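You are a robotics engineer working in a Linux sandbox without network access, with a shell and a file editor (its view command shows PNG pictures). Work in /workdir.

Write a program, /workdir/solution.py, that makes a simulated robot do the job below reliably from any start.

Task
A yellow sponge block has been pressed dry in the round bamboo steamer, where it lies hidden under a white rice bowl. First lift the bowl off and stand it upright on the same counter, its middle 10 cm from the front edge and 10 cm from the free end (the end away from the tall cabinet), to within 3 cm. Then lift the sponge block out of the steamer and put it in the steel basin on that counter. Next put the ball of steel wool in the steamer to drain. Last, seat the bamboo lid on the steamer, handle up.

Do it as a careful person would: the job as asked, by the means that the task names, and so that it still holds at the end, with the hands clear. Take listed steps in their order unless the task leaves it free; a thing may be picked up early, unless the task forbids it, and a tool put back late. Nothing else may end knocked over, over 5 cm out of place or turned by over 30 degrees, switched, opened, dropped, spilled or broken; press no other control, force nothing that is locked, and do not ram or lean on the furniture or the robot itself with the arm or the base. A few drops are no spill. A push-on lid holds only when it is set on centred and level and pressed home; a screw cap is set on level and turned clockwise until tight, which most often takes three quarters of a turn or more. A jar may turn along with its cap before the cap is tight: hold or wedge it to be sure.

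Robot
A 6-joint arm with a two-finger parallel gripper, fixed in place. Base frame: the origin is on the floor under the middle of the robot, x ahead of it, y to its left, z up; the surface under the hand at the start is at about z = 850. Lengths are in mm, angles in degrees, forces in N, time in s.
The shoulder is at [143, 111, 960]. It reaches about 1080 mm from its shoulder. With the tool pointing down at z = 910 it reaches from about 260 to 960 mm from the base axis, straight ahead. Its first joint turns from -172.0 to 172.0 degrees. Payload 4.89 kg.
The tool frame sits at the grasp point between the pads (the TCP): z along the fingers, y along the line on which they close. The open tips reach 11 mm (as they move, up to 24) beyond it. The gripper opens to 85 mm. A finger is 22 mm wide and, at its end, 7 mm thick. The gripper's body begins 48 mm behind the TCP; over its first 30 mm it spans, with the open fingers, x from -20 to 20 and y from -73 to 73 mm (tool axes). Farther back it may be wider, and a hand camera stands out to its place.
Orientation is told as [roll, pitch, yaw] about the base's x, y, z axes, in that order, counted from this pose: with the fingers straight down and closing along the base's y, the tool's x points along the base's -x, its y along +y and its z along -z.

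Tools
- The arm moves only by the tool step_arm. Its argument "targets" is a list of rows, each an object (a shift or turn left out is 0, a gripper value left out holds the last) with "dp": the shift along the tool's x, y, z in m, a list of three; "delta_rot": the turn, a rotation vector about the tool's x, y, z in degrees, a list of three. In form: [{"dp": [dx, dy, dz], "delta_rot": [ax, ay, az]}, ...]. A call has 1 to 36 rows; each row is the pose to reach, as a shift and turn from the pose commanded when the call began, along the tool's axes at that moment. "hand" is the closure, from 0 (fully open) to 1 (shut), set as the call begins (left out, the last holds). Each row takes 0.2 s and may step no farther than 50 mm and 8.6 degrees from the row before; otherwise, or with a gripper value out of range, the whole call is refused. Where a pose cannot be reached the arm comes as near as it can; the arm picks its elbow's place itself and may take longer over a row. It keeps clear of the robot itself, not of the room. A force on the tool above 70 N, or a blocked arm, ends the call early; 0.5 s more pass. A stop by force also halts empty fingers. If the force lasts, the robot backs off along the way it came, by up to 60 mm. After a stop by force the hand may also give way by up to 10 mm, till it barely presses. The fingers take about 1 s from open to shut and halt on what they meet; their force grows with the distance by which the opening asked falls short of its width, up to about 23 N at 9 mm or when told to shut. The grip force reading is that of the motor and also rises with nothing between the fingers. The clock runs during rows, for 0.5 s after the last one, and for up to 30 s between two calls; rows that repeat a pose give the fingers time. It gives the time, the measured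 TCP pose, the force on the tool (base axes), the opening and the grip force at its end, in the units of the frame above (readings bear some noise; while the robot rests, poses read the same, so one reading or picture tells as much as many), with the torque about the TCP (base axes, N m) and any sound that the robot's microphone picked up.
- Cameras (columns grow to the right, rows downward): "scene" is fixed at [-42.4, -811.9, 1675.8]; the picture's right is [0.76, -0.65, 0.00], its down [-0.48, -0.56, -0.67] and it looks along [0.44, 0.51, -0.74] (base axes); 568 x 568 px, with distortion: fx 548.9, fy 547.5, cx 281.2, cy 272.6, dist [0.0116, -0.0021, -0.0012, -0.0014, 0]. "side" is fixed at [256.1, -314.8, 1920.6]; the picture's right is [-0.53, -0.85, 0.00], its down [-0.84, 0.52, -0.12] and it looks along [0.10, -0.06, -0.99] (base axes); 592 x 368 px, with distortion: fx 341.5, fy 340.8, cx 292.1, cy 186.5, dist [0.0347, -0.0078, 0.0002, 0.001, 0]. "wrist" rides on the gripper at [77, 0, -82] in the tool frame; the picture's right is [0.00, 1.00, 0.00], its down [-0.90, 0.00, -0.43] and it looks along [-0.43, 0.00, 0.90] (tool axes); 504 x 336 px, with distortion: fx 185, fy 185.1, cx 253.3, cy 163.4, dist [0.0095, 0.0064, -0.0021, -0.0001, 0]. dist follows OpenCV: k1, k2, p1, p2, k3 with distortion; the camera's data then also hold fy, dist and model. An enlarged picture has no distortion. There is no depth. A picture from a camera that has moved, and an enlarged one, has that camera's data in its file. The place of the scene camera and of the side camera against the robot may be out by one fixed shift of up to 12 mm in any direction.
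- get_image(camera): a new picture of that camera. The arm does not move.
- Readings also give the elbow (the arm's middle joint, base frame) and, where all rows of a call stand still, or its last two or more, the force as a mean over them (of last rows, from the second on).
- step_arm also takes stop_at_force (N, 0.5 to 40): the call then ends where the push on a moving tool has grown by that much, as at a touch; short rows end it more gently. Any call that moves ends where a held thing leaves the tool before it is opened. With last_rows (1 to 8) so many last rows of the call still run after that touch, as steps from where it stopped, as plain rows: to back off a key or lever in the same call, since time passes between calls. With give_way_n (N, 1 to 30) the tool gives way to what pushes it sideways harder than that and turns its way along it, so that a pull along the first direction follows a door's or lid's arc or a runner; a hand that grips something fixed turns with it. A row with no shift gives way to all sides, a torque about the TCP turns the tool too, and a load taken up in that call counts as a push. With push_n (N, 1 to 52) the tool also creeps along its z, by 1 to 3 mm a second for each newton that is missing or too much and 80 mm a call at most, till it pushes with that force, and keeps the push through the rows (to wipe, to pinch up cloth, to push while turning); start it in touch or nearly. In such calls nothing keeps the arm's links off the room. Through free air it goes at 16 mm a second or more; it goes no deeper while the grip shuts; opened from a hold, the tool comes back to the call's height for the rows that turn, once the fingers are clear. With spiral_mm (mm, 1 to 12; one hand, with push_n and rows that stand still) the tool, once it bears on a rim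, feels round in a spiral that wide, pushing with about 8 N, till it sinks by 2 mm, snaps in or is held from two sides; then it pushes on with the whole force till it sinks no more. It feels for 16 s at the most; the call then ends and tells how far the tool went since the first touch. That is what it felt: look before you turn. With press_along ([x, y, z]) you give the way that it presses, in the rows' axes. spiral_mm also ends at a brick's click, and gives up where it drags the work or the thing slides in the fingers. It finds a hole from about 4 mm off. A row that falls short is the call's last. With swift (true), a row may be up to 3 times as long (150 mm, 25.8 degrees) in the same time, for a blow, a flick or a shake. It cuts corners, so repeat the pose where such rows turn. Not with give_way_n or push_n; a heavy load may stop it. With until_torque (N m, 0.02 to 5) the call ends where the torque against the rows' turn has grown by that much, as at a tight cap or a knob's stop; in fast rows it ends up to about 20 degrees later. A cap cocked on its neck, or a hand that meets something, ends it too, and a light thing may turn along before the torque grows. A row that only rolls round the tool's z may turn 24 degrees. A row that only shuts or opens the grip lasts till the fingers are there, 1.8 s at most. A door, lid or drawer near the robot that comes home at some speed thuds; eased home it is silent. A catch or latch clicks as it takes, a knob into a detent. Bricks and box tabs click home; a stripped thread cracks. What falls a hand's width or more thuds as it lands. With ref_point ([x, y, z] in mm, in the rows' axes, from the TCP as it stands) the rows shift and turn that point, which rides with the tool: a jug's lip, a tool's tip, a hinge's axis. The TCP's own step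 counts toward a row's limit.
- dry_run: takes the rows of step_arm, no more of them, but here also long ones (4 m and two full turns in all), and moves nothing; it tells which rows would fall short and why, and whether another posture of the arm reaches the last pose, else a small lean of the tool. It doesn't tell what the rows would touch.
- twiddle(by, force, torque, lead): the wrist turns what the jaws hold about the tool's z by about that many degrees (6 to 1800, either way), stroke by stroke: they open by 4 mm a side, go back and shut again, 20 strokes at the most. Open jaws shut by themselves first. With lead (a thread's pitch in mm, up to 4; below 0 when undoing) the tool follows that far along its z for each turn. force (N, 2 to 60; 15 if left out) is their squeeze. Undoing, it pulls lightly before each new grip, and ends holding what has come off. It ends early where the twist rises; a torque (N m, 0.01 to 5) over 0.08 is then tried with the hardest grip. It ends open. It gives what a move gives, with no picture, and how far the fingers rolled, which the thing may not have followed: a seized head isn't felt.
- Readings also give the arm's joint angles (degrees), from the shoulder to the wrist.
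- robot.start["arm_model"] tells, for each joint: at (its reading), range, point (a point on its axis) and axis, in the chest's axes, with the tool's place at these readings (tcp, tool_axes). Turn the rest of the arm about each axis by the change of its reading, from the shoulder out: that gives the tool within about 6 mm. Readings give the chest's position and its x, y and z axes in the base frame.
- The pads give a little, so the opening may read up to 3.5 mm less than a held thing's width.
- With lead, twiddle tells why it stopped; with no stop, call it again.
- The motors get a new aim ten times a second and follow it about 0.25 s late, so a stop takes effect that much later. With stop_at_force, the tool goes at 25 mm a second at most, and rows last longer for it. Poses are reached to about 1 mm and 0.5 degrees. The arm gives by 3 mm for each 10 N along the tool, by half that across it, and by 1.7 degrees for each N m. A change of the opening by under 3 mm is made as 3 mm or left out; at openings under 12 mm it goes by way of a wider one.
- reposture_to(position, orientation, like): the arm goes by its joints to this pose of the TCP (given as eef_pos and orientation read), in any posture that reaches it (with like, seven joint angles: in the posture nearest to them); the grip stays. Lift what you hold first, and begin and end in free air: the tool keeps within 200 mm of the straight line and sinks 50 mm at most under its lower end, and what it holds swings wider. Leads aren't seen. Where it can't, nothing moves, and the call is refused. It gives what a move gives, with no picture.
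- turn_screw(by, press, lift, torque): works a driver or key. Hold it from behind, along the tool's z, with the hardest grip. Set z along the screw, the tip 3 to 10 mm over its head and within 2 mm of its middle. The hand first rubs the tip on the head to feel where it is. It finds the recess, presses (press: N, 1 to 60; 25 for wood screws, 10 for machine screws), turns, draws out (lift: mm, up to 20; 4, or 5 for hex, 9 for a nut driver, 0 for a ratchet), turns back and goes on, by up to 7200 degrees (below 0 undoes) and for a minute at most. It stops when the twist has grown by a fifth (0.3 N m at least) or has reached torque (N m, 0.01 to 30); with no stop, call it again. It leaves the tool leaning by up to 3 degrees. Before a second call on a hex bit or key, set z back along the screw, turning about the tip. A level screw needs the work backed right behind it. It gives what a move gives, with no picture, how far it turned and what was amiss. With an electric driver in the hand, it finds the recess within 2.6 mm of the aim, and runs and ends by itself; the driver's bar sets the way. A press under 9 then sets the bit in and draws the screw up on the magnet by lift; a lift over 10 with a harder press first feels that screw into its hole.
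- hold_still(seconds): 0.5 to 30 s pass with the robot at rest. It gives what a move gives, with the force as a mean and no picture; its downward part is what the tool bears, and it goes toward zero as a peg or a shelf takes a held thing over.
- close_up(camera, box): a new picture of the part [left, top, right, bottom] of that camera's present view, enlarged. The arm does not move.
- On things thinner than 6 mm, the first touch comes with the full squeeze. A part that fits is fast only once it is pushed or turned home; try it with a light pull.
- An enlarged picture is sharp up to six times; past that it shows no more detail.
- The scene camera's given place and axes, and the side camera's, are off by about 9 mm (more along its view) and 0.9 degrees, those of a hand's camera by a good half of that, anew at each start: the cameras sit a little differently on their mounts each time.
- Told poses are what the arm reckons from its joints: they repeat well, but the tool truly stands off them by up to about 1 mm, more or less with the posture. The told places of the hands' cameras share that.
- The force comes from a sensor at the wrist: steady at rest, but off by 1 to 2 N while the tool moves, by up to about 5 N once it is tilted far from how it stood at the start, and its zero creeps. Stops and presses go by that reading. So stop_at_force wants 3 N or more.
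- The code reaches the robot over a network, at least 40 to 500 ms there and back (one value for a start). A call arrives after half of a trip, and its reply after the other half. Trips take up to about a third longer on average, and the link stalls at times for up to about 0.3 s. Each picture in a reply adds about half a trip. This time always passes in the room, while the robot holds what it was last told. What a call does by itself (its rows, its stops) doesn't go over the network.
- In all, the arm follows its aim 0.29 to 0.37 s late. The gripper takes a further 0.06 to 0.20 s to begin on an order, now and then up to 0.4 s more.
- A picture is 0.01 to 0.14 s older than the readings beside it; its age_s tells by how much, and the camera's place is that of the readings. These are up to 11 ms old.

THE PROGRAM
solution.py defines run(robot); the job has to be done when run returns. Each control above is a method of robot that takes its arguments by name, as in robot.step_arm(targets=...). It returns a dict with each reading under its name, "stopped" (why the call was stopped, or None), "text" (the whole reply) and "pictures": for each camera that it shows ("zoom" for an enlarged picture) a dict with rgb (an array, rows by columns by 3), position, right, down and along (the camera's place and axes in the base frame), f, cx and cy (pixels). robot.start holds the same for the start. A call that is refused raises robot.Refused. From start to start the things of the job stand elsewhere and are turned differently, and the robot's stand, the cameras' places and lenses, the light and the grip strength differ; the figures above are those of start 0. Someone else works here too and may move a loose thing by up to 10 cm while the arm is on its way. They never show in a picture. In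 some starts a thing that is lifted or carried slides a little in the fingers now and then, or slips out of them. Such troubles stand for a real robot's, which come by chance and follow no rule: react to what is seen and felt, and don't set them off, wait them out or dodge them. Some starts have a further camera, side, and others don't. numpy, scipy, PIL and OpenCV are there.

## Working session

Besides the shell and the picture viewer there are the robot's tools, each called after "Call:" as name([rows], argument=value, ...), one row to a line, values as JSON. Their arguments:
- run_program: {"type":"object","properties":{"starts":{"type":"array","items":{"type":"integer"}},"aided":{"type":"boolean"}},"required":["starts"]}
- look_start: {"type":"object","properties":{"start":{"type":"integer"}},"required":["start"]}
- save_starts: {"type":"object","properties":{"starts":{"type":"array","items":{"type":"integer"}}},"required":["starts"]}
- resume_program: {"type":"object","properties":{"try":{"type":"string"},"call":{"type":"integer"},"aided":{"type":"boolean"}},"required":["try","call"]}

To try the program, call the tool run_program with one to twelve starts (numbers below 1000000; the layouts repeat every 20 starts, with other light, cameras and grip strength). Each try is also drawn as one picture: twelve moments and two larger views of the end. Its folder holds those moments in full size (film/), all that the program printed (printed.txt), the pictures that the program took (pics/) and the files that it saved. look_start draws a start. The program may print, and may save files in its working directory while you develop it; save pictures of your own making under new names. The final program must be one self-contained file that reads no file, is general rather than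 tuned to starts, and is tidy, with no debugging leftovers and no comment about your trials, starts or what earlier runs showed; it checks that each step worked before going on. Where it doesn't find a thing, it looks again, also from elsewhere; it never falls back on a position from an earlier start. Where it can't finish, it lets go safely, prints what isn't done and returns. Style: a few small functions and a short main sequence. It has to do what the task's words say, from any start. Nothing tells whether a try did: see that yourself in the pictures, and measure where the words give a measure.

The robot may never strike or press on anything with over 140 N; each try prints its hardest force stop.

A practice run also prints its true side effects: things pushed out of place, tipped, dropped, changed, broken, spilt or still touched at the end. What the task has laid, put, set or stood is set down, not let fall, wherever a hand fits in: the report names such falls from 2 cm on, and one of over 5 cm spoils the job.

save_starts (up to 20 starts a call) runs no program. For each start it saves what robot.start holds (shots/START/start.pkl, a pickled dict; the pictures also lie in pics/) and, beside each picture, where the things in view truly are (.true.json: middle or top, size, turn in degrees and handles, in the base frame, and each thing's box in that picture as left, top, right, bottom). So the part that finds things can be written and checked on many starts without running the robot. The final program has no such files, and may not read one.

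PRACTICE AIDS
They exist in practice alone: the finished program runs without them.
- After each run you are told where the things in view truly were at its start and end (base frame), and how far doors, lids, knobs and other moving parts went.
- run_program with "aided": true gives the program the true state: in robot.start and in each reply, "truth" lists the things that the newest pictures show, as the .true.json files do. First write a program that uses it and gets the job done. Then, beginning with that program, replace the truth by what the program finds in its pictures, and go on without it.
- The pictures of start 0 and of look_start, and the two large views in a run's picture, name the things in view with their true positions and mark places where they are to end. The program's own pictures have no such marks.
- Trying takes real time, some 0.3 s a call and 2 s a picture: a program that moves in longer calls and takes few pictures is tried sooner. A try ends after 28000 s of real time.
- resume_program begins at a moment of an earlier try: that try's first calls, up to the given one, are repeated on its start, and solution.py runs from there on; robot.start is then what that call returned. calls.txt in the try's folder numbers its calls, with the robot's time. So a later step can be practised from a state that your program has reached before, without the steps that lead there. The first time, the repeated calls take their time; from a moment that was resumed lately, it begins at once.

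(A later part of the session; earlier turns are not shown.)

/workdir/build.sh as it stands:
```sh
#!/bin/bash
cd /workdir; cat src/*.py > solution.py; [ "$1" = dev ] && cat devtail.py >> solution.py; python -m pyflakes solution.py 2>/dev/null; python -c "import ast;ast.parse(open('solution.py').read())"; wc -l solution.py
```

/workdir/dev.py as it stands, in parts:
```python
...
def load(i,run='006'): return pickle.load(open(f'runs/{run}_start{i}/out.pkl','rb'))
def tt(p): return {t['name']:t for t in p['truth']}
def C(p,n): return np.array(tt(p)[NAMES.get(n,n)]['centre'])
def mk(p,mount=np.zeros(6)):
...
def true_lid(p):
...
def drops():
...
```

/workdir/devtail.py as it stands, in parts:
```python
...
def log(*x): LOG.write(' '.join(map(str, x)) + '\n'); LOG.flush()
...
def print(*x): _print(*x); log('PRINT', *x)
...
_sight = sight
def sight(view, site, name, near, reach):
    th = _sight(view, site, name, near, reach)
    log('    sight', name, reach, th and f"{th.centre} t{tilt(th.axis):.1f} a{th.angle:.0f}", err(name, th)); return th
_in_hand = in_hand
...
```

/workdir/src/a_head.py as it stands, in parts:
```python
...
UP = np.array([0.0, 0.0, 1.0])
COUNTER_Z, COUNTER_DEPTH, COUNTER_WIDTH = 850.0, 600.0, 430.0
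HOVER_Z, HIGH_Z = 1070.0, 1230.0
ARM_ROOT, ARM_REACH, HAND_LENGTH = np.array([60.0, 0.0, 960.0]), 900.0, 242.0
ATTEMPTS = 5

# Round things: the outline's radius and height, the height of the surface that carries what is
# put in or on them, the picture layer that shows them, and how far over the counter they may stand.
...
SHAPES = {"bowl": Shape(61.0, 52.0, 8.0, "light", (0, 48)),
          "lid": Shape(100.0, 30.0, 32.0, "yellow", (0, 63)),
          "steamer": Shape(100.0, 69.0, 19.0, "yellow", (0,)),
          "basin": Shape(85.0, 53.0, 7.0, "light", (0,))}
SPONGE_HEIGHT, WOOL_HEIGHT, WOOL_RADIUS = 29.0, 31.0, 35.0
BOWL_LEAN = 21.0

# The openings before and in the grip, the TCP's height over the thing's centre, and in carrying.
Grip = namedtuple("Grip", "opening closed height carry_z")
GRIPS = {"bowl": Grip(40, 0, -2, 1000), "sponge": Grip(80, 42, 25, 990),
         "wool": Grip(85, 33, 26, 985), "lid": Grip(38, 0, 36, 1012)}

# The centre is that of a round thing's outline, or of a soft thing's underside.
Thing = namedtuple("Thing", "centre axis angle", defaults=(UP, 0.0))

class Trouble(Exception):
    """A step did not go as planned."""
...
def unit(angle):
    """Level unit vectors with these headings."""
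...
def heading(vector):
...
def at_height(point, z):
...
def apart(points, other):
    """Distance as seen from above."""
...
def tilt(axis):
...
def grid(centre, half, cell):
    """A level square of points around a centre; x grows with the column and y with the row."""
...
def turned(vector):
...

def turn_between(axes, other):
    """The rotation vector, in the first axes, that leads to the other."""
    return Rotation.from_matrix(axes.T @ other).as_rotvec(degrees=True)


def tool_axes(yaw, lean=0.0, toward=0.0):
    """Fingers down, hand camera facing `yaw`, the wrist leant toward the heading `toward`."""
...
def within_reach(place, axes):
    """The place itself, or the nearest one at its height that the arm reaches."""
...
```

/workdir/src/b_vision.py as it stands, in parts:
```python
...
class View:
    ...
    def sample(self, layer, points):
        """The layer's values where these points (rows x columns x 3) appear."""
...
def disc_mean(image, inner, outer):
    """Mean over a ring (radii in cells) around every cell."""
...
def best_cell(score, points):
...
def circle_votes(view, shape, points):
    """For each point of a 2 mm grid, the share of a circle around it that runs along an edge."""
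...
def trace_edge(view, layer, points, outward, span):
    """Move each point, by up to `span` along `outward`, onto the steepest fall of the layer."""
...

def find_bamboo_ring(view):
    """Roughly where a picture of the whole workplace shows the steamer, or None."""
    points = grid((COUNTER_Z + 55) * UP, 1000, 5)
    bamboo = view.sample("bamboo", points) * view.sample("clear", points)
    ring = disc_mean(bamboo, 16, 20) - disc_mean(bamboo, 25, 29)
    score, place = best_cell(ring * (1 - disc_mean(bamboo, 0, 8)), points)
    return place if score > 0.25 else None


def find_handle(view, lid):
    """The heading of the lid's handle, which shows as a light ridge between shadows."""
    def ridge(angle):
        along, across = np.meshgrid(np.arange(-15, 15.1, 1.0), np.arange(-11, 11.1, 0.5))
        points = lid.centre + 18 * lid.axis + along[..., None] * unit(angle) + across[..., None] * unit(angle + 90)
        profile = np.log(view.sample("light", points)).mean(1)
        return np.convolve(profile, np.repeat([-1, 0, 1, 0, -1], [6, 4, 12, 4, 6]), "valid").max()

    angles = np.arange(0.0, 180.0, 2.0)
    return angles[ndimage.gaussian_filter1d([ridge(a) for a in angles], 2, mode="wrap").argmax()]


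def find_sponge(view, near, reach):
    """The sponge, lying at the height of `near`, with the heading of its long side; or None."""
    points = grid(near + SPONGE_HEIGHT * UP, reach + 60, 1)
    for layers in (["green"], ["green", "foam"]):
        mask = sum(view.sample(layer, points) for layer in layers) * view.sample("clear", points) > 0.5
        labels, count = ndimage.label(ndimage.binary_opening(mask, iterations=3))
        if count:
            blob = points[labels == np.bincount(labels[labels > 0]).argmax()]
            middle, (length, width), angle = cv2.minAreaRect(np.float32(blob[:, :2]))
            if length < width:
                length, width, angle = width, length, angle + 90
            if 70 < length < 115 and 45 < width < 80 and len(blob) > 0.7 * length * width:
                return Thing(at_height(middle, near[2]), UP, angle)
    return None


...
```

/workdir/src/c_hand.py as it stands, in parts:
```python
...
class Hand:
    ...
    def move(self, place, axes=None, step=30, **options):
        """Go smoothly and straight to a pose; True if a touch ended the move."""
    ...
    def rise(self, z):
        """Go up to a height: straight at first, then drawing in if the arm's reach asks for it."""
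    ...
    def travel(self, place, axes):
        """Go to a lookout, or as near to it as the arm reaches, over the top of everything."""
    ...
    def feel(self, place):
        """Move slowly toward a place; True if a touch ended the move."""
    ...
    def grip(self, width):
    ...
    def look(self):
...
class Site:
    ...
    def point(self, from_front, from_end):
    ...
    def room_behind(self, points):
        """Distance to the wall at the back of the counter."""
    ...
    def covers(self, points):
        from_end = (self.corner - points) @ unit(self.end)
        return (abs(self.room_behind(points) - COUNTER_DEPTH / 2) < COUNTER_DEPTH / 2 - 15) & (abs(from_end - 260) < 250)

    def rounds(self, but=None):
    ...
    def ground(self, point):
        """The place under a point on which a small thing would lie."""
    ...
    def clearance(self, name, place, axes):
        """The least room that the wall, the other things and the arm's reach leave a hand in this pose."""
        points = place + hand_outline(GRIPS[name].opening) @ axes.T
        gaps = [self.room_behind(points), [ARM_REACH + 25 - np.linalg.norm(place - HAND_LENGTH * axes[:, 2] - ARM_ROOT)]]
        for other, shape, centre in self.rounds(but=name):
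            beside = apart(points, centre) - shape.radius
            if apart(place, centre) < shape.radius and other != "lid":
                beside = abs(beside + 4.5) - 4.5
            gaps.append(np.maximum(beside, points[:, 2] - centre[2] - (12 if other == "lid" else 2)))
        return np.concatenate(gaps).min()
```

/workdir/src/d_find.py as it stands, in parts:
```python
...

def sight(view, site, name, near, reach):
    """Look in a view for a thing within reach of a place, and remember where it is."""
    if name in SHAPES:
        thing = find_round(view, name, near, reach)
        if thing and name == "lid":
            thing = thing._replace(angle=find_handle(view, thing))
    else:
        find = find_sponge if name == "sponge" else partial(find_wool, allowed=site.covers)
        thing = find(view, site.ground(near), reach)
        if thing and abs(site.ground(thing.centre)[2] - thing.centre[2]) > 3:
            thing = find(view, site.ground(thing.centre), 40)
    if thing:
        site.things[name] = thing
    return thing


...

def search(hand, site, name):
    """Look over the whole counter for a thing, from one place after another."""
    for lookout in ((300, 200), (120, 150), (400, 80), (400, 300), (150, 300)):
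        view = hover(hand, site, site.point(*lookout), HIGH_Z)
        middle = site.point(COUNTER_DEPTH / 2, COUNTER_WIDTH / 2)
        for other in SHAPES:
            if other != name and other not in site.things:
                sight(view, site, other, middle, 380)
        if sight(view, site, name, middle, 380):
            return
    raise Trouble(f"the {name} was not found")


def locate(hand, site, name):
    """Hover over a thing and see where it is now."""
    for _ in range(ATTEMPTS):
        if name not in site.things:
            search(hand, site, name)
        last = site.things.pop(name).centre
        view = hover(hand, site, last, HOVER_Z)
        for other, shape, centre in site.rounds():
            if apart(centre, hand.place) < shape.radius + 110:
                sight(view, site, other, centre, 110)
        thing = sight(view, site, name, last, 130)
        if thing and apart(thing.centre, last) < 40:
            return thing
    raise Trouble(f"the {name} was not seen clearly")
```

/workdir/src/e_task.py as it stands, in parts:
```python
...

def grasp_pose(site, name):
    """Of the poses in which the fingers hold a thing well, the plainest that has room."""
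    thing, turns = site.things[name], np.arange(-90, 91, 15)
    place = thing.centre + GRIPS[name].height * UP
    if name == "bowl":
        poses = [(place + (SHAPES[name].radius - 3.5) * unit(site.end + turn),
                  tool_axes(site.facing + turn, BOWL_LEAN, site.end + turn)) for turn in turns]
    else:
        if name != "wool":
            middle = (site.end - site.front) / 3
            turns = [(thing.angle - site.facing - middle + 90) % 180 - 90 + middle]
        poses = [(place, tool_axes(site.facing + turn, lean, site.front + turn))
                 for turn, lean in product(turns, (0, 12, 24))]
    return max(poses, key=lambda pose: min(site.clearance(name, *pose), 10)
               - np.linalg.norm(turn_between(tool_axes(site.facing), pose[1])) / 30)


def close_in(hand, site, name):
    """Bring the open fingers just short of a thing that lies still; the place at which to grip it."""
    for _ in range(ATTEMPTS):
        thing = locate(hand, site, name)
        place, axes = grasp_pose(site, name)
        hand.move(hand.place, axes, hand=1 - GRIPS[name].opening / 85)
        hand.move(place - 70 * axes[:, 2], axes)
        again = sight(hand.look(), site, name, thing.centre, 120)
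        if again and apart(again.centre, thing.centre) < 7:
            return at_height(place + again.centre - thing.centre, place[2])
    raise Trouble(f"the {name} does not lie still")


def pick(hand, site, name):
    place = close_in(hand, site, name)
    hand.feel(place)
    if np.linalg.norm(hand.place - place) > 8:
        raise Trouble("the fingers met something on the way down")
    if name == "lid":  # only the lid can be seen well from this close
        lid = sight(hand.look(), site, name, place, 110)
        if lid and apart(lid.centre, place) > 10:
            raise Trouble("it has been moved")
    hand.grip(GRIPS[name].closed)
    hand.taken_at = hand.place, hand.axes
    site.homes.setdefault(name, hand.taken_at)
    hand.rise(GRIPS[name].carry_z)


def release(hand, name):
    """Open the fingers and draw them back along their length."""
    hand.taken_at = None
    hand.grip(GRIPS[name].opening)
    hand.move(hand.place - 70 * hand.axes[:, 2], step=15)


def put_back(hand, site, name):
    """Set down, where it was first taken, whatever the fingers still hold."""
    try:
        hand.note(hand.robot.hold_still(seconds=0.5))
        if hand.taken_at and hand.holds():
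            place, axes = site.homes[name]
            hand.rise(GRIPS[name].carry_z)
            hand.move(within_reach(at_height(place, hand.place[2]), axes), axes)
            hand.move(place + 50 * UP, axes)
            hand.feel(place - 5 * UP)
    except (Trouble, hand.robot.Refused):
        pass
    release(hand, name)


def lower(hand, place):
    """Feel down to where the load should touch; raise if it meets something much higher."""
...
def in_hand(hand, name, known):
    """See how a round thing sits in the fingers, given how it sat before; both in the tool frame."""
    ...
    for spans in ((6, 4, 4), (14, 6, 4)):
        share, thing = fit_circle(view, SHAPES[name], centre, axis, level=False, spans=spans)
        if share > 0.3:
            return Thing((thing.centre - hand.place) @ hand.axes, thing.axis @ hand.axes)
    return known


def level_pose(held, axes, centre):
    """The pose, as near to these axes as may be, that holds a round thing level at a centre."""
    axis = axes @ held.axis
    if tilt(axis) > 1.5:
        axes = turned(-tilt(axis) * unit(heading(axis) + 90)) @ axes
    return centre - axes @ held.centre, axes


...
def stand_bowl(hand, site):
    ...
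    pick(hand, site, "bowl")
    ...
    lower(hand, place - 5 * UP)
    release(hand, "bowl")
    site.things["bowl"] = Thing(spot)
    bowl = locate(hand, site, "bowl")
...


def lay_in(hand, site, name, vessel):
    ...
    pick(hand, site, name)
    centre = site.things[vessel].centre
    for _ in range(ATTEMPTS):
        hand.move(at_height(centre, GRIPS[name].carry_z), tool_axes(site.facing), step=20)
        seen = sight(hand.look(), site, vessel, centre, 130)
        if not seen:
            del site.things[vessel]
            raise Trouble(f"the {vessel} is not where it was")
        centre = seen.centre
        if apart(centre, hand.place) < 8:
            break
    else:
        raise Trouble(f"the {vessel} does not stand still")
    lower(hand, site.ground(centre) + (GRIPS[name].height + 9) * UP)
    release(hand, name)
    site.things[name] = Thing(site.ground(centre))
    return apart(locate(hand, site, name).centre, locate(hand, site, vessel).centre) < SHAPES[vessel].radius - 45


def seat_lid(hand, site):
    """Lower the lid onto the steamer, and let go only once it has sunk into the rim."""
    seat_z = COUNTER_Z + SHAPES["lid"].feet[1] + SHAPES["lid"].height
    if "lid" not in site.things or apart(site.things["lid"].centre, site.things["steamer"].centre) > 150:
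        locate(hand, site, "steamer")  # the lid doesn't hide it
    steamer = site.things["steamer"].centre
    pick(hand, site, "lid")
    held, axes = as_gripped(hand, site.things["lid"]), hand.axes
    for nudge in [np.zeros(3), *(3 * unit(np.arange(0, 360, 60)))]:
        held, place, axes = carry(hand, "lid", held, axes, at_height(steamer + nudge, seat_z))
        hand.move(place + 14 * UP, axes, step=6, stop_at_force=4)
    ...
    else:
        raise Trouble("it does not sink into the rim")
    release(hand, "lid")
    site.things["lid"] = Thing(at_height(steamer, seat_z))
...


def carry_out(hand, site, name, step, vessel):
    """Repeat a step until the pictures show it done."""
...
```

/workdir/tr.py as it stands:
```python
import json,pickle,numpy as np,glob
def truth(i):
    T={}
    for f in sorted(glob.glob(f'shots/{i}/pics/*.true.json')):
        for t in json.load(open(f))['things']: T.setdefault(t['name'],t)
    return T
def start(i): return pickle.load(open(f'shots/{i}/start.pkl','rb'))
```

```bash
cd /workdir && cat > lidv.py <<'EOF'
def fit_circle(views, shape, centre, axis=UP, level=True, spans=(6, 4, 4), wall=0):
    """Refine an outline of known size, and its tilt unless it is level: (share that fits, thing)."""
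    def moved(p):
        tilted = axis if level else axis + [p[3] / 100, p[4] / 100, 0]
        return centre + p[:3], tilted / np.linalg.norm(tilted)

    def misses(p):
        middle, normal = moved(p)
        middles = middle - depths * normal
        hits = origins + rays * (((middles - origins) @ normal) / (rays @ normal))[:, None]
        return np.linalg.norm(hits - middles, axis=1) - shape.radius

    for span in spans:
        spokes = unit(np.arange(0, 360, 2.0))
        spokes -= np.outer(spokes @ axis, axis)
        spokes /= np.linalg.norm(spokes, axis=1, keepdims=True)
        edges, origins = [], []
        for view in views:
            side_shows = spokes @ (view.origin - centre) > shape.radius
            outline = centre + shape.radius * spokes - np.outer(side_shows * wall, axis)
            edges.append(trace_edge(view, shape.layer, outline, spokes, span))
            origins += len(edges[-1]) * [view.origin]
        if len(origins) < 30:
            return 0.0, None
        edges, origins = np.vstack(edges), np.array(origins)
        rays, depths = edges - origins, ((centre - edges) @ axis)[:, None]
        fit = optimize.least_squares(misses, np.zeros(3 if level else 5), loss="cauchy", f_scale=span / 6)
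        centre, axis = moved(fit.x)
    return np.sum(abs(fit.fun) < 1.5) / len(spokes) / len(views), Thing(centre, axis)

def rough_lid(views, near, reach):
    points, score = grid(at_height(near, COUNTER_Z + 60), reach + 100, 4), 0
    for view in views:
        clear, light = view.sample("clear", points), np.log(view.sample("light", points))
        mean = lambda image, radius: disc_mean(image * clear, 0, radius // 4) / np.maximum(disc_mean(clear, 0, radius // 4), 0.6)
        spread = np.sqrt(abs(mean(light ** 2, 72) - mean(light, 72) ** 2))
        score += (mean(view.sample("bamboo", points), 96) - spread) / len(views)
    return best_cell(score * (apart(points, near) <= reach), points)
EOF
python - <<'EOF'
from dev import *
import time
exec(open('lidv.py').read())
for s,o,k in drops():
    P=o['pics']
    if k+5>len(P): continue
    T=true_lid(P[k]); near=np.array(P[k]['reading']['eef_pos'])
    V=[mk(P[k+j],o['mount']) for j in (1,2,3)]
    out=f"{s} {k} t{tilt(T.axis):.0f}"
    for vs in ([mk(P[k+4],o['mount'])],V[::2],V):
        sc,c=rough_lid(vs,near,150); out+=f" | {sc:.2f} {apart(c,T.centre):.0f}"
        if len(vs)>1:
            t=time.time()
            sh,th=fit_circle(vs,SHAPES['lid'],c,level=False,spans=(30,20,12,6,4),wall=22)
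            out+=f" sh{sh:.2f} e{np.linalg.norm(th.centre-T.centre):.1f} a{np.degrees(np.arccos(min(1,th.axis@T.axis))):.1f}" if th else ' None'
    print(out)
EOF
```

```text
41 28 t25 | 0.87 9 | 0.90 18 sh0.69 e1.9 a1.0 | 0.88 12 sh0.69 e1.8 a1.2
41 64 t15 | 0.88 10 | 0.88 10 sh0.72 e2.2 a2.0 | 0.88 10 sh0.64 e2.1 a1.7
41 72 t31 | 0.86 12 | 0.90 17 sh0.71 e1.8 a0.4 | 0.88 17 sh0.68 e1.6 a0.2
41 80 t18 | 0.93 5 | 0.92 5 sh0.68 e1.9 a1.5 | 0.92 5 sh0.70 e1.9 a1.2
41 88 t0 | 0.89 16 | 0.90 17 sh0.77 e1.2 a0.8 | 0.90 17 sh0.78 e1.2 a0.8
41 96 t7 | 0.89 5 | 0.90 20 sh0.72 e1.4 a3.7 | 0.91 20 sh0.73 e1.4 a1.8
41 104 t3 | 0.91 6 | 0.91 17 sh0.81 e0.7 a1.9 | 0.91 17 sh0.81 e0.6 a2.0
41 112 t21 | 0.90 14 | 0.91 17 sh0.76 e2.2 a1.3 | 0.89 14 sh0.75 e2.0 a1.2
47 32 t21 | 0.85 19 | 0.87 16 sh0.90 e0.9 a0.4 | 0.86 19 sh0.85 e1.0 a0.3
47 40 t30 | 0.86 19 | 0.83 15 sh0.78 e0.8 a0.3 | 0.81 15 sh0.73 e0.4 a0.7
48 28 t21 | 0.84 14 | 0.84 14 sh0.70 e1.5 a1.6 | 0.82 14 sh0.66 e1.7 a1.2
48 36 t30 | 0.84 16 | 0.81 14 sh0.70 e1.1 a1.0 | 0.77 14 sh0.69 e1.0 a1.1
48 44 t31 | 0.79 9 | 0.77 9 sh0.64 e1.2 a1.3 | 0.74 6 sh0.58 e1.4 a1.2
48 52 t0 | 0.85 24 | 0.87 19 sh0.81 e1.2 a0.2 | 0.87 19 sh0.81 e1.1 a0.5
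48 60 t0 | 0.86 21 | 0.85 19 sh0.85 e1.5 a0.3 | 0.85 19 sh0.83 e1.4 a0.2
48 68 t0 | 0.84 25 | 0.85 15 sh0.91 e1.2 a0.2 | 0.85 15 sh0.90 e1.3 a0.1
48 76 t30 | 0.77 8 | 0.78 11 sh0.62 e1.2 a1.7 | 0.76 9 sh0.56 e1.3 a1.2
50 34 t0 | 0.89 15 | 0.82 9 sh0.93 e1.7 a0.5 | 0.82 9 sh0.93 e1.8 a0.4
50 42 t26 | 0.81 22 | 0.84 22 sh0.71 e1.7 a0.5 | 0.83 18 sh0.72 e1.8 a0.3
50 50 t30 | 0.84 18 | 0.80 17 sh0.73 e0.9 a0.5 | 0.79 29 sh0.72 e0.8 a0.5
50 58 t0 | 0.85 65 | 0.89 21 sh0.82 e1.3 a0.6 | 0.89 21 sh0.83 e1.2 a0.4
50 66 t0 | 0.85 9 | 0.89 22 sh0.82 e1.3 a1.0 | 0.90 22 sh0.81 e1.1 a0.7
50 74 t5 | 0.85 12 | 0.91 22 sh0.63 e1.0 a0.0 | 0.91 22 sh0.63 e1.0 a0.5
50 82 t21 | 0.86 14 | 0.86 14 sh0.84 e1.0 a1.6 | 0.85 14 sh0.83 e1.0 a1.4
```

```bash
cd /workdir && python - <<'EOF'
from dev import *
exec(open('lidv.py').read())
S=SHAPES['lid']
def e(sh,th,T): return f" sh{sh:.2f} e{np.linalg.norm(th.centre-T.centre):.1f} a{np.degrees(np.arccos(min(1,th.axis@T.axis))):.1f}" if th else ' None'
for s,o,k in drops():
    P=o['pics']
    if k+8>len(P): continue
    T=true_lid(P[k]); near=np.array(P[k]['reading']['eef_pos'])
    V=[mk(P[k+j],o['mount']) for j in (1,3)]
    sc,c=rough_lid(V,near,150); sh,th=fit_circle(V,S,c,level=False,spans=(30,20,12,6,4),wall=22)
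    out=f"{s} {k} t{tilt(T.axis):.0f}"
    for j in (6,7):
        v=mk(P[k+j],o['mount'])
        for lev in (True,False): out+=' |'+e(*fit_circle([v],S,th.centre,th.axis,level=lev),T)
    print(out)
# scores of the steamer as lid, and moved lid
R=[];Q=[]
for f in sorted(glob.glob('runs/01[01]_start*/out.pkl')):
    o=pickle.load(open(f,'rb'))
    for k,p in enumerate(o['pics']):
        if p['rgb'].shape[0]!=336 or k<5: continue
        T=tt(p)
        if p['where'][-2:]==['seat_lid','pick']:
            v=mk(p,o['mount']); pl=np.array(p['reading']['eef_pos']); sh,th=fit_circle([v],S,at_height(pl,880)); Q.append((round(float(sh),2),round(float(apart(pl,C(p,'lid'))))))
        if p['reading']['eef_pos'][2]<1040 or not ('steamer lid' in T and 'bamboo steamer' in T) or apart(C(p,'lid'),C(p,'steamer'))<200: continue
        v=mk(p,o['mount']); R.append((rough_lid([v],C(p,'steamer'),60)[0],rough_lid([v],C(p,'lid'),60)[0],p['reading']['eef_pos'][2]>1150))
R=np.array(R); print('steamer',np.percentile(R[:,0],[50,95,100]).round(2).tolist(),'lid high',np.percentile(R[R[:,2]>0,1],[0,5,25,50]).round(2).tolist()); print(sorted(Q))
EOF
```

```text
41 28 t25 | sh0.76 e1.1 a1.0 | sh0.74 e0.8 a0.8 | sh0.61 e1.2 a1.0 | sh0.61 e1.0 a0.8
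41 64 t15 | sh0.74 e1.6 a2.0 | sh0.74 e0.8 a1.0 | sh0.59 e1.4 a2.0 | sh0.61 e0.7 a0.5
41 72 t31 | sh0.56 e0.9 a0.4 | sh0.66 e1.8 a2.9 | sh0.59 e0.9 a0.4 | sh0.61 e1.0 a0.8
41 80 t18 | sh0.71 e1.7 a1.5 | sh0.69 e0.8 a0.8 | sh0.56 e1.0 a1.5 | sh0.57 e1.2 a0.6
41 88 t0 | sh0.73 e1.3 a0.8 | sh0.73 e1.0 a0.8 | sh0.57 e1.3 a0.8 | sh0.58 e0.7 a1.0
41 96 t7 | sh0.66 e0.5 a3.7 | sh0.71 e0.6 a2.0 | sh0.56 e0.8 a3.7 | sh0.56 e0.7 a2.5
41 104 t3 | sh0.71 e0.7 a1.9 | sh0.73 e1.3 a2.8 | sh0.61 e0.9 a1.9 | sh0.61 e0.7 a1.7
47 32 t21 | sh0.77 e1.1 a0.4 | sh0.77 e1.6 a0.9 | sh0.57 e0.9 a0.4 | sh0.57 e1.1 a0.4
48 28 t21 | sh0.68 e0.7 a1.6 | sh0.69 e0.9 a1.9 | sh0.59 e1.0 a1.6 | sh0.58 e0.9 a0.9
48 36 t30 | sh0.72 e1.4 a1.0 | sh0.74 e1.3 a1.4 | sh0.60 e1.5 a1.0 | sh0.59 e1.8 a1.7
48 44 t31 | sh0.72 e0.9 a1.3 | sh0.72 e0.9 a0.9 | sh0.61 e0.8 a1.3 | sh0.62 e1.3 a0.9
48 52 t0 | sh0.69 e0.8 a0.2 | sh0.69 e0.6 a0.5 | sh0.63 e0.4 a0.2 | sh0.63 e0.7 a0.4
48 60 t0 | sh0.72 e1.4 a0.3 | sh0.72 e1.2 a0.7 | sh0.61 e0.5 a0.3 | sh0.61 e0.3 a0.4
48 68 t0 | sh0.76 e0.8 a0.2 | sh0.76 e0.9 a0.6 | sh0.66 e0.4 a0.2 | sh0.65 e0.4 a0.3
50 34 t0 | sh0.73 e1.6 a0.5 | sh0.74 e2.3 a0.7 | sh0.53 e1.9 a0.5 | sh0.54 e2.3 a1.0
50 42 t26 | sh0.68 e1.2 a0.5 | sh0.69 e0.9 a0.1 | sh0.52 e0.9 a0.5 | sh0.52 e0.7 a0.5
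50 50 t30 | sh0.73 e1.0 a0.5 | sh0.73 e1.3 a0.2 | sh0.52 e1.4 a0.5 | sh0.52 e1.5 a0.6
50 58 t0 | sh0.74 e1.8 a0.6 | sh0.74 e1.2 a0.2 | sh0.56 e1.8 a0.6 | sh0.56 e1.2 a0.5
50 66 t0 | sh0.74 e1.9 a1.0 | sh0.73 e1.6 a0.6 | sh0.52 e1.7 a1.0 | sh0.53 e1.1 a0.9
50 74 t5 | sh0.62 e1.3 a0.0 | sh0.64 e1.7 a1.1 | sh0.44 e1.3 a0.0 | sh0.49 e6.1 a3.0
steamer [0.15, 0.56, 0.69] lid high [0.83, 0.83, 0.87, 0.89]
[(0.23, 93), (0.43, 1), (0.51, 1), (0.51, 1), (0.52, 2), (0.56, 0), (0.56, 0), (0.57, 0), (0.59, 0), (0.59, 0), (0.59, 1), (0.59, 2), (0.59, 2), (0.6, 1), (0.6, 1), (0.61, 1), (0.61, 1), (0.61, 1), (0.61, 2), (0.62, 1), (0.63, 1), (0.63, 1), (0.63, 2), (0.64, 1), (0.66, 1)]
```

```bash
cd /workdir && cp -r src old/src_v2 && cat > /tmp/e2.py <<'EOF'
def sub(f,a,b):
    s=open(f).read(); assert s.count(a)==1,(f,a,s.count(a)); open(f,'w').write(s.replace(a,b))
def between(f,a,b,new):
    s=open(f).read(); i=s.index(a); j=s.index(b,i); open(f,'w').write(s[:i]+new+s[j:])
A,B,C,D,E=['src/'+n for n in ('a_head.py','b_vision.py','c_hand.py','d_find.py','e_task.py')]
between(A,'# Round things: the outline','SPONGE_HEIGHT','''# Round things: the outline's radius and height, the depth of an upright wall below it that shows
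# in the outline, the height of what carries things put in or on them, and their picture layer.
Shape = namedtuple("Shape", "radius height wall floor layer")
SHAPES = {"bowl": Shape(61.0, 52.0, 0.0, 8.0, "light"),
          "lid": Shape(100.0, 30.0, 22.0, 32.0, "yellow"),
          "steamer": Shape(100.0, 69.0, 0.0, 19.0, "yellow"),
          "basin": Shape(85.0, 53.0, 0.0, 7.0, "light")}
SEATED_LID_Z = COUNTER_Z + 93
''')
sub(A,'HOVER_Z, HIGH_Z = 1070.0, 1230.0','HOVER_Z, RAISED_Z, HIGH_Z = 1070.0, 1130.0, 1230.0')
sub(A,'''def turn_between(''','''def tipped(axis):
    """The least turn that takes the upright to an axis."""
    return turned(tilt(axis) * unit(heading(axis) + 90))


def turn_between(''')
between(B,'def fit_circle','def find_bamboo_ring','''def trace_circle(view, shape, centre, axis, span):
    """Points on a round thing's outline as the view shows it, out of 180 tried."""
    spokes = unit(np.arange(0, 360, 2.0)) @ tipped(axis).T
    wall_shows = spokes @ (view.origin - centre) > shape.radius
    outline = centre + shape.radius * spokes - np.outer(wall_shows * shape.wall, axis)
    return trace_edge(view, shape.layer, outline, spokes, span)


def fit_circle(views, shape, centre, axis=UP, free=False, spans=(6, 4, 4)):
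    """Refine an outline of known size, and its axis if that is free; None if too little of it fits."""
    def moved(p):
        tilted = axis + [p[3] / 100, p[4] / 100, 0] if free else axis
        return centre + p[:3], tilted / np.linalg.norm(tilted)

    def misses(p):
        middle, normal = moved(p)
        middles = middle + np.outer((edges - centre) @ axis, normal)
        rays = edges - origins
        hits = origins + rays * ((middles - origins) @ normal / (rays @ normal))[:, None]
        return np.linalg.norm(hits - middles, axis=1) - shape.radius

    for span in spans:
        traces = [trace_circle(view, shape, centre, axis, span) for view in views]
        edges = np.vstack(traces)
        origins = np.repeat([view.origin for view in views], [len(trace) for trace in traces], 0)
        if len(edges) < 30:
            return None
        fit = optimize.least_squares(misses, np.zeros(5 if free else 3), loss="cauchy", f_scale=span / 6)
        centre, axis = moved(fit.x)
    share = np.sum(abs(fit.fun) < 1.5) / (180 * len(views))
    return Thing(centre, axis, share=share) if share > 0.33 else None


def find_round(view, name, near, reach, feet=(0,)):
    """A level round thing within reach of a place, standing at one of these heights over the counter; or None."""
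    shape, found = SHAPES[name], []
    for foot in feet:
        points = grid(at_height(near, COUNTER_Z + foot + shape.height), reach + shape.radius + 8, 2)
        votes, centre = best_cell(circle_votes(view, shape, points) * (apart(points, near) <= reach), points)
        if votes < 0.45:
            continue
        thing = Thing(centre) if name == "basin" else fit_circle([view], shape, centre)  # mirror images mislead a fit
        if thing and abs(thing.centre[2] - centre[2]) < 12:
            found.append(thing)
    return max(found, key=lambda thing: thing.share, default=None)


''')
between(B,'def find_handle','def find_sponge','''def plain_bamboo(view, points):
    """For each point of a 4 mm grid, how much a disc of the lid's size there looks like even bamboo."""
    def mean(image, cells):
        return disc_mean(image * clear, 0, cells) / np.maximum(disc_mean(clear, 0, cells), 0.6)

    clear, light = view.sample("clear", points), np.log(view.sample("light", points))
    return mean(view.sample("bamboo", points), 24) - np.sqrt(abs(mean(light ** 2, 18) - mean(light, 18) ** 2))


def find_handle(views, lid):
    """The heading of the lid's handle, which shows as a light ridge between shadows."""
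    def ridge(view, angle):
        along, across = np.meshgrid(np.arange(-15, 15.1, 1.0), np.arange(-11, 11.1, 0.5))
        offsets = 18 * UP + along[..., None] * unit(angle) + across[..., None] * unit(angle + 90)
        profile = np.log(view.sample("light", lid.centre + offsets @ tipped(lid.axis).T)).mean(1)
        return np.convolve(profile, np.repeat([-1, 0, 1, 0, -1], [6, 4, 12, 4, 6]), "valid").max()

    angles = np.arange(0.0, 180.0, 2.0)
    scores = [sum(ridge(view, angle) for view in views) for angle in angles]
    return angles[ndimage.gaussian_filter1d(scores, 2, mode="wrap").argmax()]


def find_lid(views, near, reach):
    """The lid, or None. One view tells roughly where it is; two tell how it lies, level or aslant."""
    points = grid(at_height(near, COUNTER_Z + 60), reach + 100, 4)
    scores = np.mean([plain_bamboo(view, points) for view in views], 0)
    score, centre = best_cell(scores * (apart(points, near) <= reach), points)
    if score < 0.7:
        return None
    lid = fit_circle(views, SHAPES["lid"], centre, free=len(views) > 1, spans=(30, 20, 12, 6, 4))
    if len(views) == 1:
        return lid or Thing(centre)
    return lid and lid._replace(angle=find_handle(views, lid))


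''')
sub(A,'''# The centre is that of a round thing's outline, or of a soft thing's underside.
Thing = namedtuple("Thing", "centre axis angle", defaults=(UP, 0.0))''','''# The centre is that of a round thing's outline, or of a soft thing's underside; the angle is the
# heading of a handle or long side; the share tells how much of the outline was seen.
Thing = namedtuple("Thing", "centre axis angle share", defaults=(UP, 0.0, 0.0))''')
# site
sub(C,'''        from_end = (self.corner - points) @ unit(self.end)
        return (abs(self.room_behind(points) - COUNTER_DEPTH / 2) < COUNTER_DEPTH / 2 - 15) & (abs(from_end - 260) < 250)
''','''        behind, from_end = self.room_behind(points), (self.corner - points) @ unit(self.end)
        return (behind > 15) & (behind < COUNTER_DEPTH - 15) & (from_end > 10) & (from_end < COUNTER_WIDTH + 40)
''')
sub(C,'''        gaps = [self.room_behind(points), [ARM_REACH + 25 - np.linalg.norm(place - HAND_LENGTH * axes[:, 2] - ARM_ROOT)]]
''','''        wrist = place - (HAND_LENGTH + STAND_OFF) * axes[:, 2]
        gaps = [self.room_behind(points), [ARM_REACH + 25 - np.linalg.norm(wrist - ARM_ROOT)]]
''')
sub(A,'BOWL_LEAN = 21.0\n','BOWL_LEAN = 21.0\nSTAND_OFF = 70.0  # how far short of a grip the fingers wait\n')
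# finding
between(D,'def sight','def search','''def sight(views, site, name, near, reach):
    """Look in views for a thing within reach of a place on the counter, and remember where it is."""
    if name == "lid":
        thing = find_lid(views, near, reach)
    elif name in SHAPES:
        on_sponge = [SHAPES["steamer"].floor + SPONGE_HEIGHT] if name == "bowl" else []
        thing = find_round(views[-1], name, near, reach, [0, *on_sponge])
    else:
        find = find_sponge if name == "sponge" else partial(find_wool, allowed=site.covers)
        thing = find(views[-1], site.ground(near), reach)
        if thing and abs(site.ground(thing.centre)[2] - thing.centre[2]) > 3:
            thing = find(views[-1], site.ground(thing.centre), 40)
    if not thing or not site.covers(thing.centre):
        return None
    site.things[name] = thing
    return thing


def hover(hand, site, point, z, swing=0):
    """Look down from over a point, or from as near to it as the wall allows."""
    spot = at_height(point, z) + max(140 - site.room_behind(point), 0) * unit(site.front)
    hand.travel(spot, tool_axes(site.facing + swing))
    return hand.look()


''')
sub(D,'''        view = hover(hand, site, site.point(*lookout), HIGH_Z)''','''        views = [hover(hand, site, site.point(*lookout), HIGH_Z)]''')
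sub(D,'sight(view, site, other, middle, 380)','sight(views, site, other, middle, 380)')
sub(D,'if sight(view, site, name, middle, 380)','if sight(views, site, name, middle, 380)')
between(D,'        view = hover(hand, site, last, HOVER_Z)','        if thing and apart(thing.centre, last)','''        if name == "lid":
            views = [hover(hand, site, last, RAISED_Z, swing) for swing in (-55, 65)]
        else:
            views = [hover(hand, site, last, HOVER_Z)]
            for other, shape, centre in site.rounds():
                if apart(centre, hand.place) < shape.radius + 110:
                    sight(views, site, other, centre, 110)
        thing = sight(views, site, name, last, 130)
''')
s=open(D).read().rstrip('\n')
open(D,'w').write(s+'''


def confirm(hand, site, name):
    """See a thing again from close by; None if it is no longer where it was."""
    thing, views = site.things[name], [hand.look()]
    if name == "lid":
        again = fit_circle(views, SHAPES[name], thing.centre, thing.axis)
    else:
        again = sight(views, site, name, thing.centre, 120)
    return again if again and apart(again.centre, thing.centre) < 7 else None


''')
between(E,'def grasp_pose','def put_back','''def grasp_pose(site, name):
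    """Of the poses in which the fingers hold a thing well, the plainest that has room."""
    thing, turns = site.things[name], np.arange(-90, 91, 15)
    place, slant = thing.centre + GRIPS[name].height * thing.axis, tilt(thing.axis)
    if name == "bowl":
        poses = [(place + (SHAPES[name].radius - 3.5) * unit(site.end + turn),
                  tool_axes(site.facing + turn, BOWL_LEAN, site.end + turn)) for turn in turns]
    else:
        if name != "wool":
            middle = (site.end - site.front) / 3
            turns = [(thing.angle - site.facing - middle + 90) % 180 - 90 + middle]
        poses = [(place, turned(follow * unit(heading(thing.axis) + 90))
                  @ tool_axes(site.facing + turn, lean, site.front + turn))
                 for turn, lean, follow in product(turns, (0, 12, 24), {slant, min(slant, 18)})]
    plain = tipped(thing.axis) @ tool_axes(site.facing)
    return max(poses, key=lambda pose: min(site.clearance(name, *pose), 10)
               - np.linalg.norm(turn_between(plain, pose[1])) / 30)


def close_in(hand, site, name):
    """Bring the open fingers just short of a thing that lies still; the place at which to grip it."""
    for _ in range(ATTEMPTS):
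        thing = locate(hand, site, name)
        place, axes = grasp_pose(site, name)
        hand.move(within_reach(hand.place, axes), axes, hand=1 - GRIPS[name].opening / 85)
        hand.move(place - STAND_OFF * axes[:, 2], axes)
        again = confirm(hand, site, name)
        if again:
            return at_height(place + again.centre - thing.centre, place[2])
    raise Trouble(f"the {name} does not lie still")


def pick(hand, site, name):
    place = close_in(hand, site, name)
    hand.feel(place)
    if np.linalg.norm(hand.place - place) > 8:
        raise Trouble("the fingers met something on the way down")
    if name == "lid" and not confirm(hand, site, name):  # only the lid shows well from this close
        raise Trouble("it is no longer between the fingers")
    hand.grip(GRIPS[name].closed)
    hand.taken_at = hand.place, hand.axes
    site.homes.setdefault(name, hand.taken_at)
    hand.rise(GRIPS[name].carry_z)


def release(hand, site, name):
    """Open the fingers and draw them back along their length."""
    site.things[name], hand.taken_at = Thing(site.ground(hand.place)), None
    hand.grip(GRIPS[name].opening)
    hand.move(within_reach(hand.place - STAND_OFF * hand.axes[:, 2], hand.axes), step=15)


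''')
sub(E,'''        pass
    release(hand, name)''','''        pass
    release(hand, site, name)''')
sub(E,'''        share, thing = fit_circle(view, SHAPES[name], centre, axis, level=False, spans=spans)
        if share > 0.3:''','''        thing = fit_circle([view], SHAPES[name], centre, axis, free=True, spans=spans)
        if thing:''')
sub(E,'''        axes = turned(-tilt(axis) * unit(heading(axis) + 90)) @ axes''','''        axes = tipped(axis).T @ axes''')
sub(E,'''    release(hand, "bowl")
''','''    release(hand, site, "bowl")
''')
between(E,'    centre = site.things[vessel].centre','    return apart(locate(hand, site, name)','''    centre = site.things[vessel].centre
    for beyond in (30, 60, 0):  # the load hides a part of the rim
        hand.move(at_height(centre + beyond * unit(site.facing), GRIPS[name].carry_z), tool_axes(site.facing), step=20)
        seen = sight([hand.look()], site, vessel, centre, 130)
        if seen:
            break
    else:
        del site.things[vessel]
        raise Trouble(f"the {vessel} is not where it was")
    hand.move(at_height(seen.centre, GRIPS[name].carry_z), step=20)
    lower(hand, site.ground(seen.centre) + (GRIPS[name].height + 9) * UP)
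    release(hand, site, name)
''')
sub(E,'''    seat_z = COUNTER_Z + SHAPES["lid"].feet[1] + SHAPES["lid"].height
''','')
sub(E,'''centre) > 150:
        locate(hand, site, "steamer")  # the lid doesn't hide it
    steamer = site.things["steamer"].centre
''','''centre) > 120:
        locate(hand, site, "steamer")  # unless the lid hides it
    seat = at_height(site.things["steamer"].centre, SEATED_LID_Z)
''')
sub(E,'at_height(steamer + nudge, seat_z))','seat + nudge)')
between(E,'    release(hand, "lid")','def carry_out','''    release(hand, site, "lid")
    lid = locate(hand, site, "lid")
    return apart(lid.centre, seat) < 7 and abs(lid.centre[2] - seat[2]) < 3.5


''')
# harness
sub('devtail.py','''def sight(view, site, name, near, reach):
    th = _sight(view, site, name, near, reach)''','''def sight(view, site, name, near, reach):
    th = _sight(view, site, name, near, reach)''')
sub('devtail.py',"a{th.angle:.0f}\"","a{th.angle:.0f} s{th.share:.2f}\"")
EOF
python /tmp/e2.py && ./build.sh dev && python - <<'EOF'
from dev import *
for s,o,k in drops():
    P=o['pics']
    if k+5>len(P): continue
    T=true_lid(P[k]); near=np.array(P[k]['reading']['eef_pos'])
    V=[mk(P[k+j],o['mount']) for j in (1,3)]
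    th=find_lid(V,near,130); t1=find_lid([mk(P[k+4],o['mount'])],near,380)
    print(f"{s} {k} t{tilt(T.axis):.0f}: s{th.share:.2f} dz{th.centre[2]-T.centre[2]:.1f} e{apart(th.centre,T.centre):.1f} ang {(th.angle-T.angle+90)%180-90:.0f} | s{t1.share:.2f} e{apart(t1.centre,T.centre):.0f}",end='   ' if k%16<8 else '\n')
EOF
```

```text
850 solution.py
41 28 t25: s0.69 dz0.3 e1.9 ang 1 | s0.36 e1
41 64 t15: s0.71 dz0.6 e2.2 ang 3 | s0.37 e6   41 72 t31: s0.72 dz1.0 e1.4 ang 0 | s0.00 e12
41 80 t18: s0.68 dz1.3 e1.4 ang 0 | s0.47 e7   41 88 t0: s0.76 dz-0.3 e1.2 ang 0 | s0.67 e1
41 96 t7: s0.69 dz0.6 e1.1 ang 0 | s0.44 e3   41 104 t3: s0.81 dz-0.5 e0.4 ang 0 | s0.47 e2
41 112 t21: s0.78 dz0.7 e2.1 ang 3 | s0.00 e14   47 32 t21: s0.88 dz-0.5 e0.3 ang 0 | s0.00 e19   47 40 t30: s0.78 dz-0.6 e0.4 ang 0 | s0.44 e4
48 28 t21: s0.70 dz1.0 e1.4 ang 2 | s0.00 e14
48 36 t30: s0.69 dz0.7 e0.8 ang -6 | s0.00 e16   48 44 t31: s0.62 dz0.2 e1.2 ang 0 | s0.36 e1
48 52 t0: s0.80 dz-1.1 e0.2 ang 1 | s0.57 e1   48 60 t0: s0.84 dz-1.3 e0.8 ang -2 | s0.52 e0
48 68 t0: s0.91 dz-1.2 e0.5 ang 0 | s0.38 e4   48 76 t30: s0.61 dz-0.0 e1.2 ang -1 | s0.43 e2
50 34 t0: s0.93 dz-1.4 e1.0 ang 0 | s0.82 e2   50 42 t26: s0.72 dz-2.1 e0.1 ang -1 | s0.36 e27
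50 50 t30: s0.74 dz-0.7 e0.4 ang -4 | s0.41 e2   50 58 t0: s0.82 dz-0.6 e1.1 ang 2 | s0.00 e65
50 66 t0: s0.82 dz-0.2 e1.3 ang 1 | s0.56 e3   50 74 t5: s0.63 dz-0.8 e0.6 ang -1 | s0.48 e5
50 82 t21: s0.82 dz-0.9 e0.5 ang 2 | s0.00 e14   
```

```bash
cd /workdir && cat > /tmp/sub.py <<'EOF'
def sub(f,a,b):
    s=open(f).read(); assert s.count(a)==1,(f,a,s.count(a)); open(f,'w').write(s.replace(a,b))
def between(f,a,b,new):
    s=open(f).read(); i=s.index(a); j=s.index(b,i); open(f,'w').write(s[:i]+new+s[j:])
A,B,C,D,E=['/workdir/src/'+n for n in ('a_head.py','b_vision.py','c_hand.py','d_find.py','e_task.py')]
EOF
python - <<'EOF'
exec(open('/tmp/sub.py').read())
sub(E,'''    site.things[name], hand.taken_at = Thing(site.ground(hand.place)), None
''','''    if hand.taken_at:
        site.things[name], hand.taken_at = Thing(site.ground(hand.place)), None
''')
EOF
cat > exp2.py <<'EOF'

ATTEMPTS = 8
_carry = carry; DROPS = []
def carry(hand, name, held, axes, centre):
    if name == 'lid' and len(DROPS) < 4:
        rng = np.random.default_rng(int(abs(centre[0] * 1000)))
        if not DROPS: DROPS.append(heading(hand.place - centre))
        d = rng.uniform(*[(140, 195), (90, 140), (5, 90)][len(DROPS) - 1]); DROPS.append(d)
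        place, axes = level_pose(held, axes, centre + d * unit(DROPS[0] + rng.uniform(-15, 15)))
        hand.move(at_height(place, 1012), axes); hand.grip(30); hand.grip(0)
        raise Trouble(f'practice drop at {d:.0f}')
    return _carry(hand, name, held, axes, centre)
EOF
./build.sh dev && cat exp2.py >> solution.py
```

```text
851 solution.py
```

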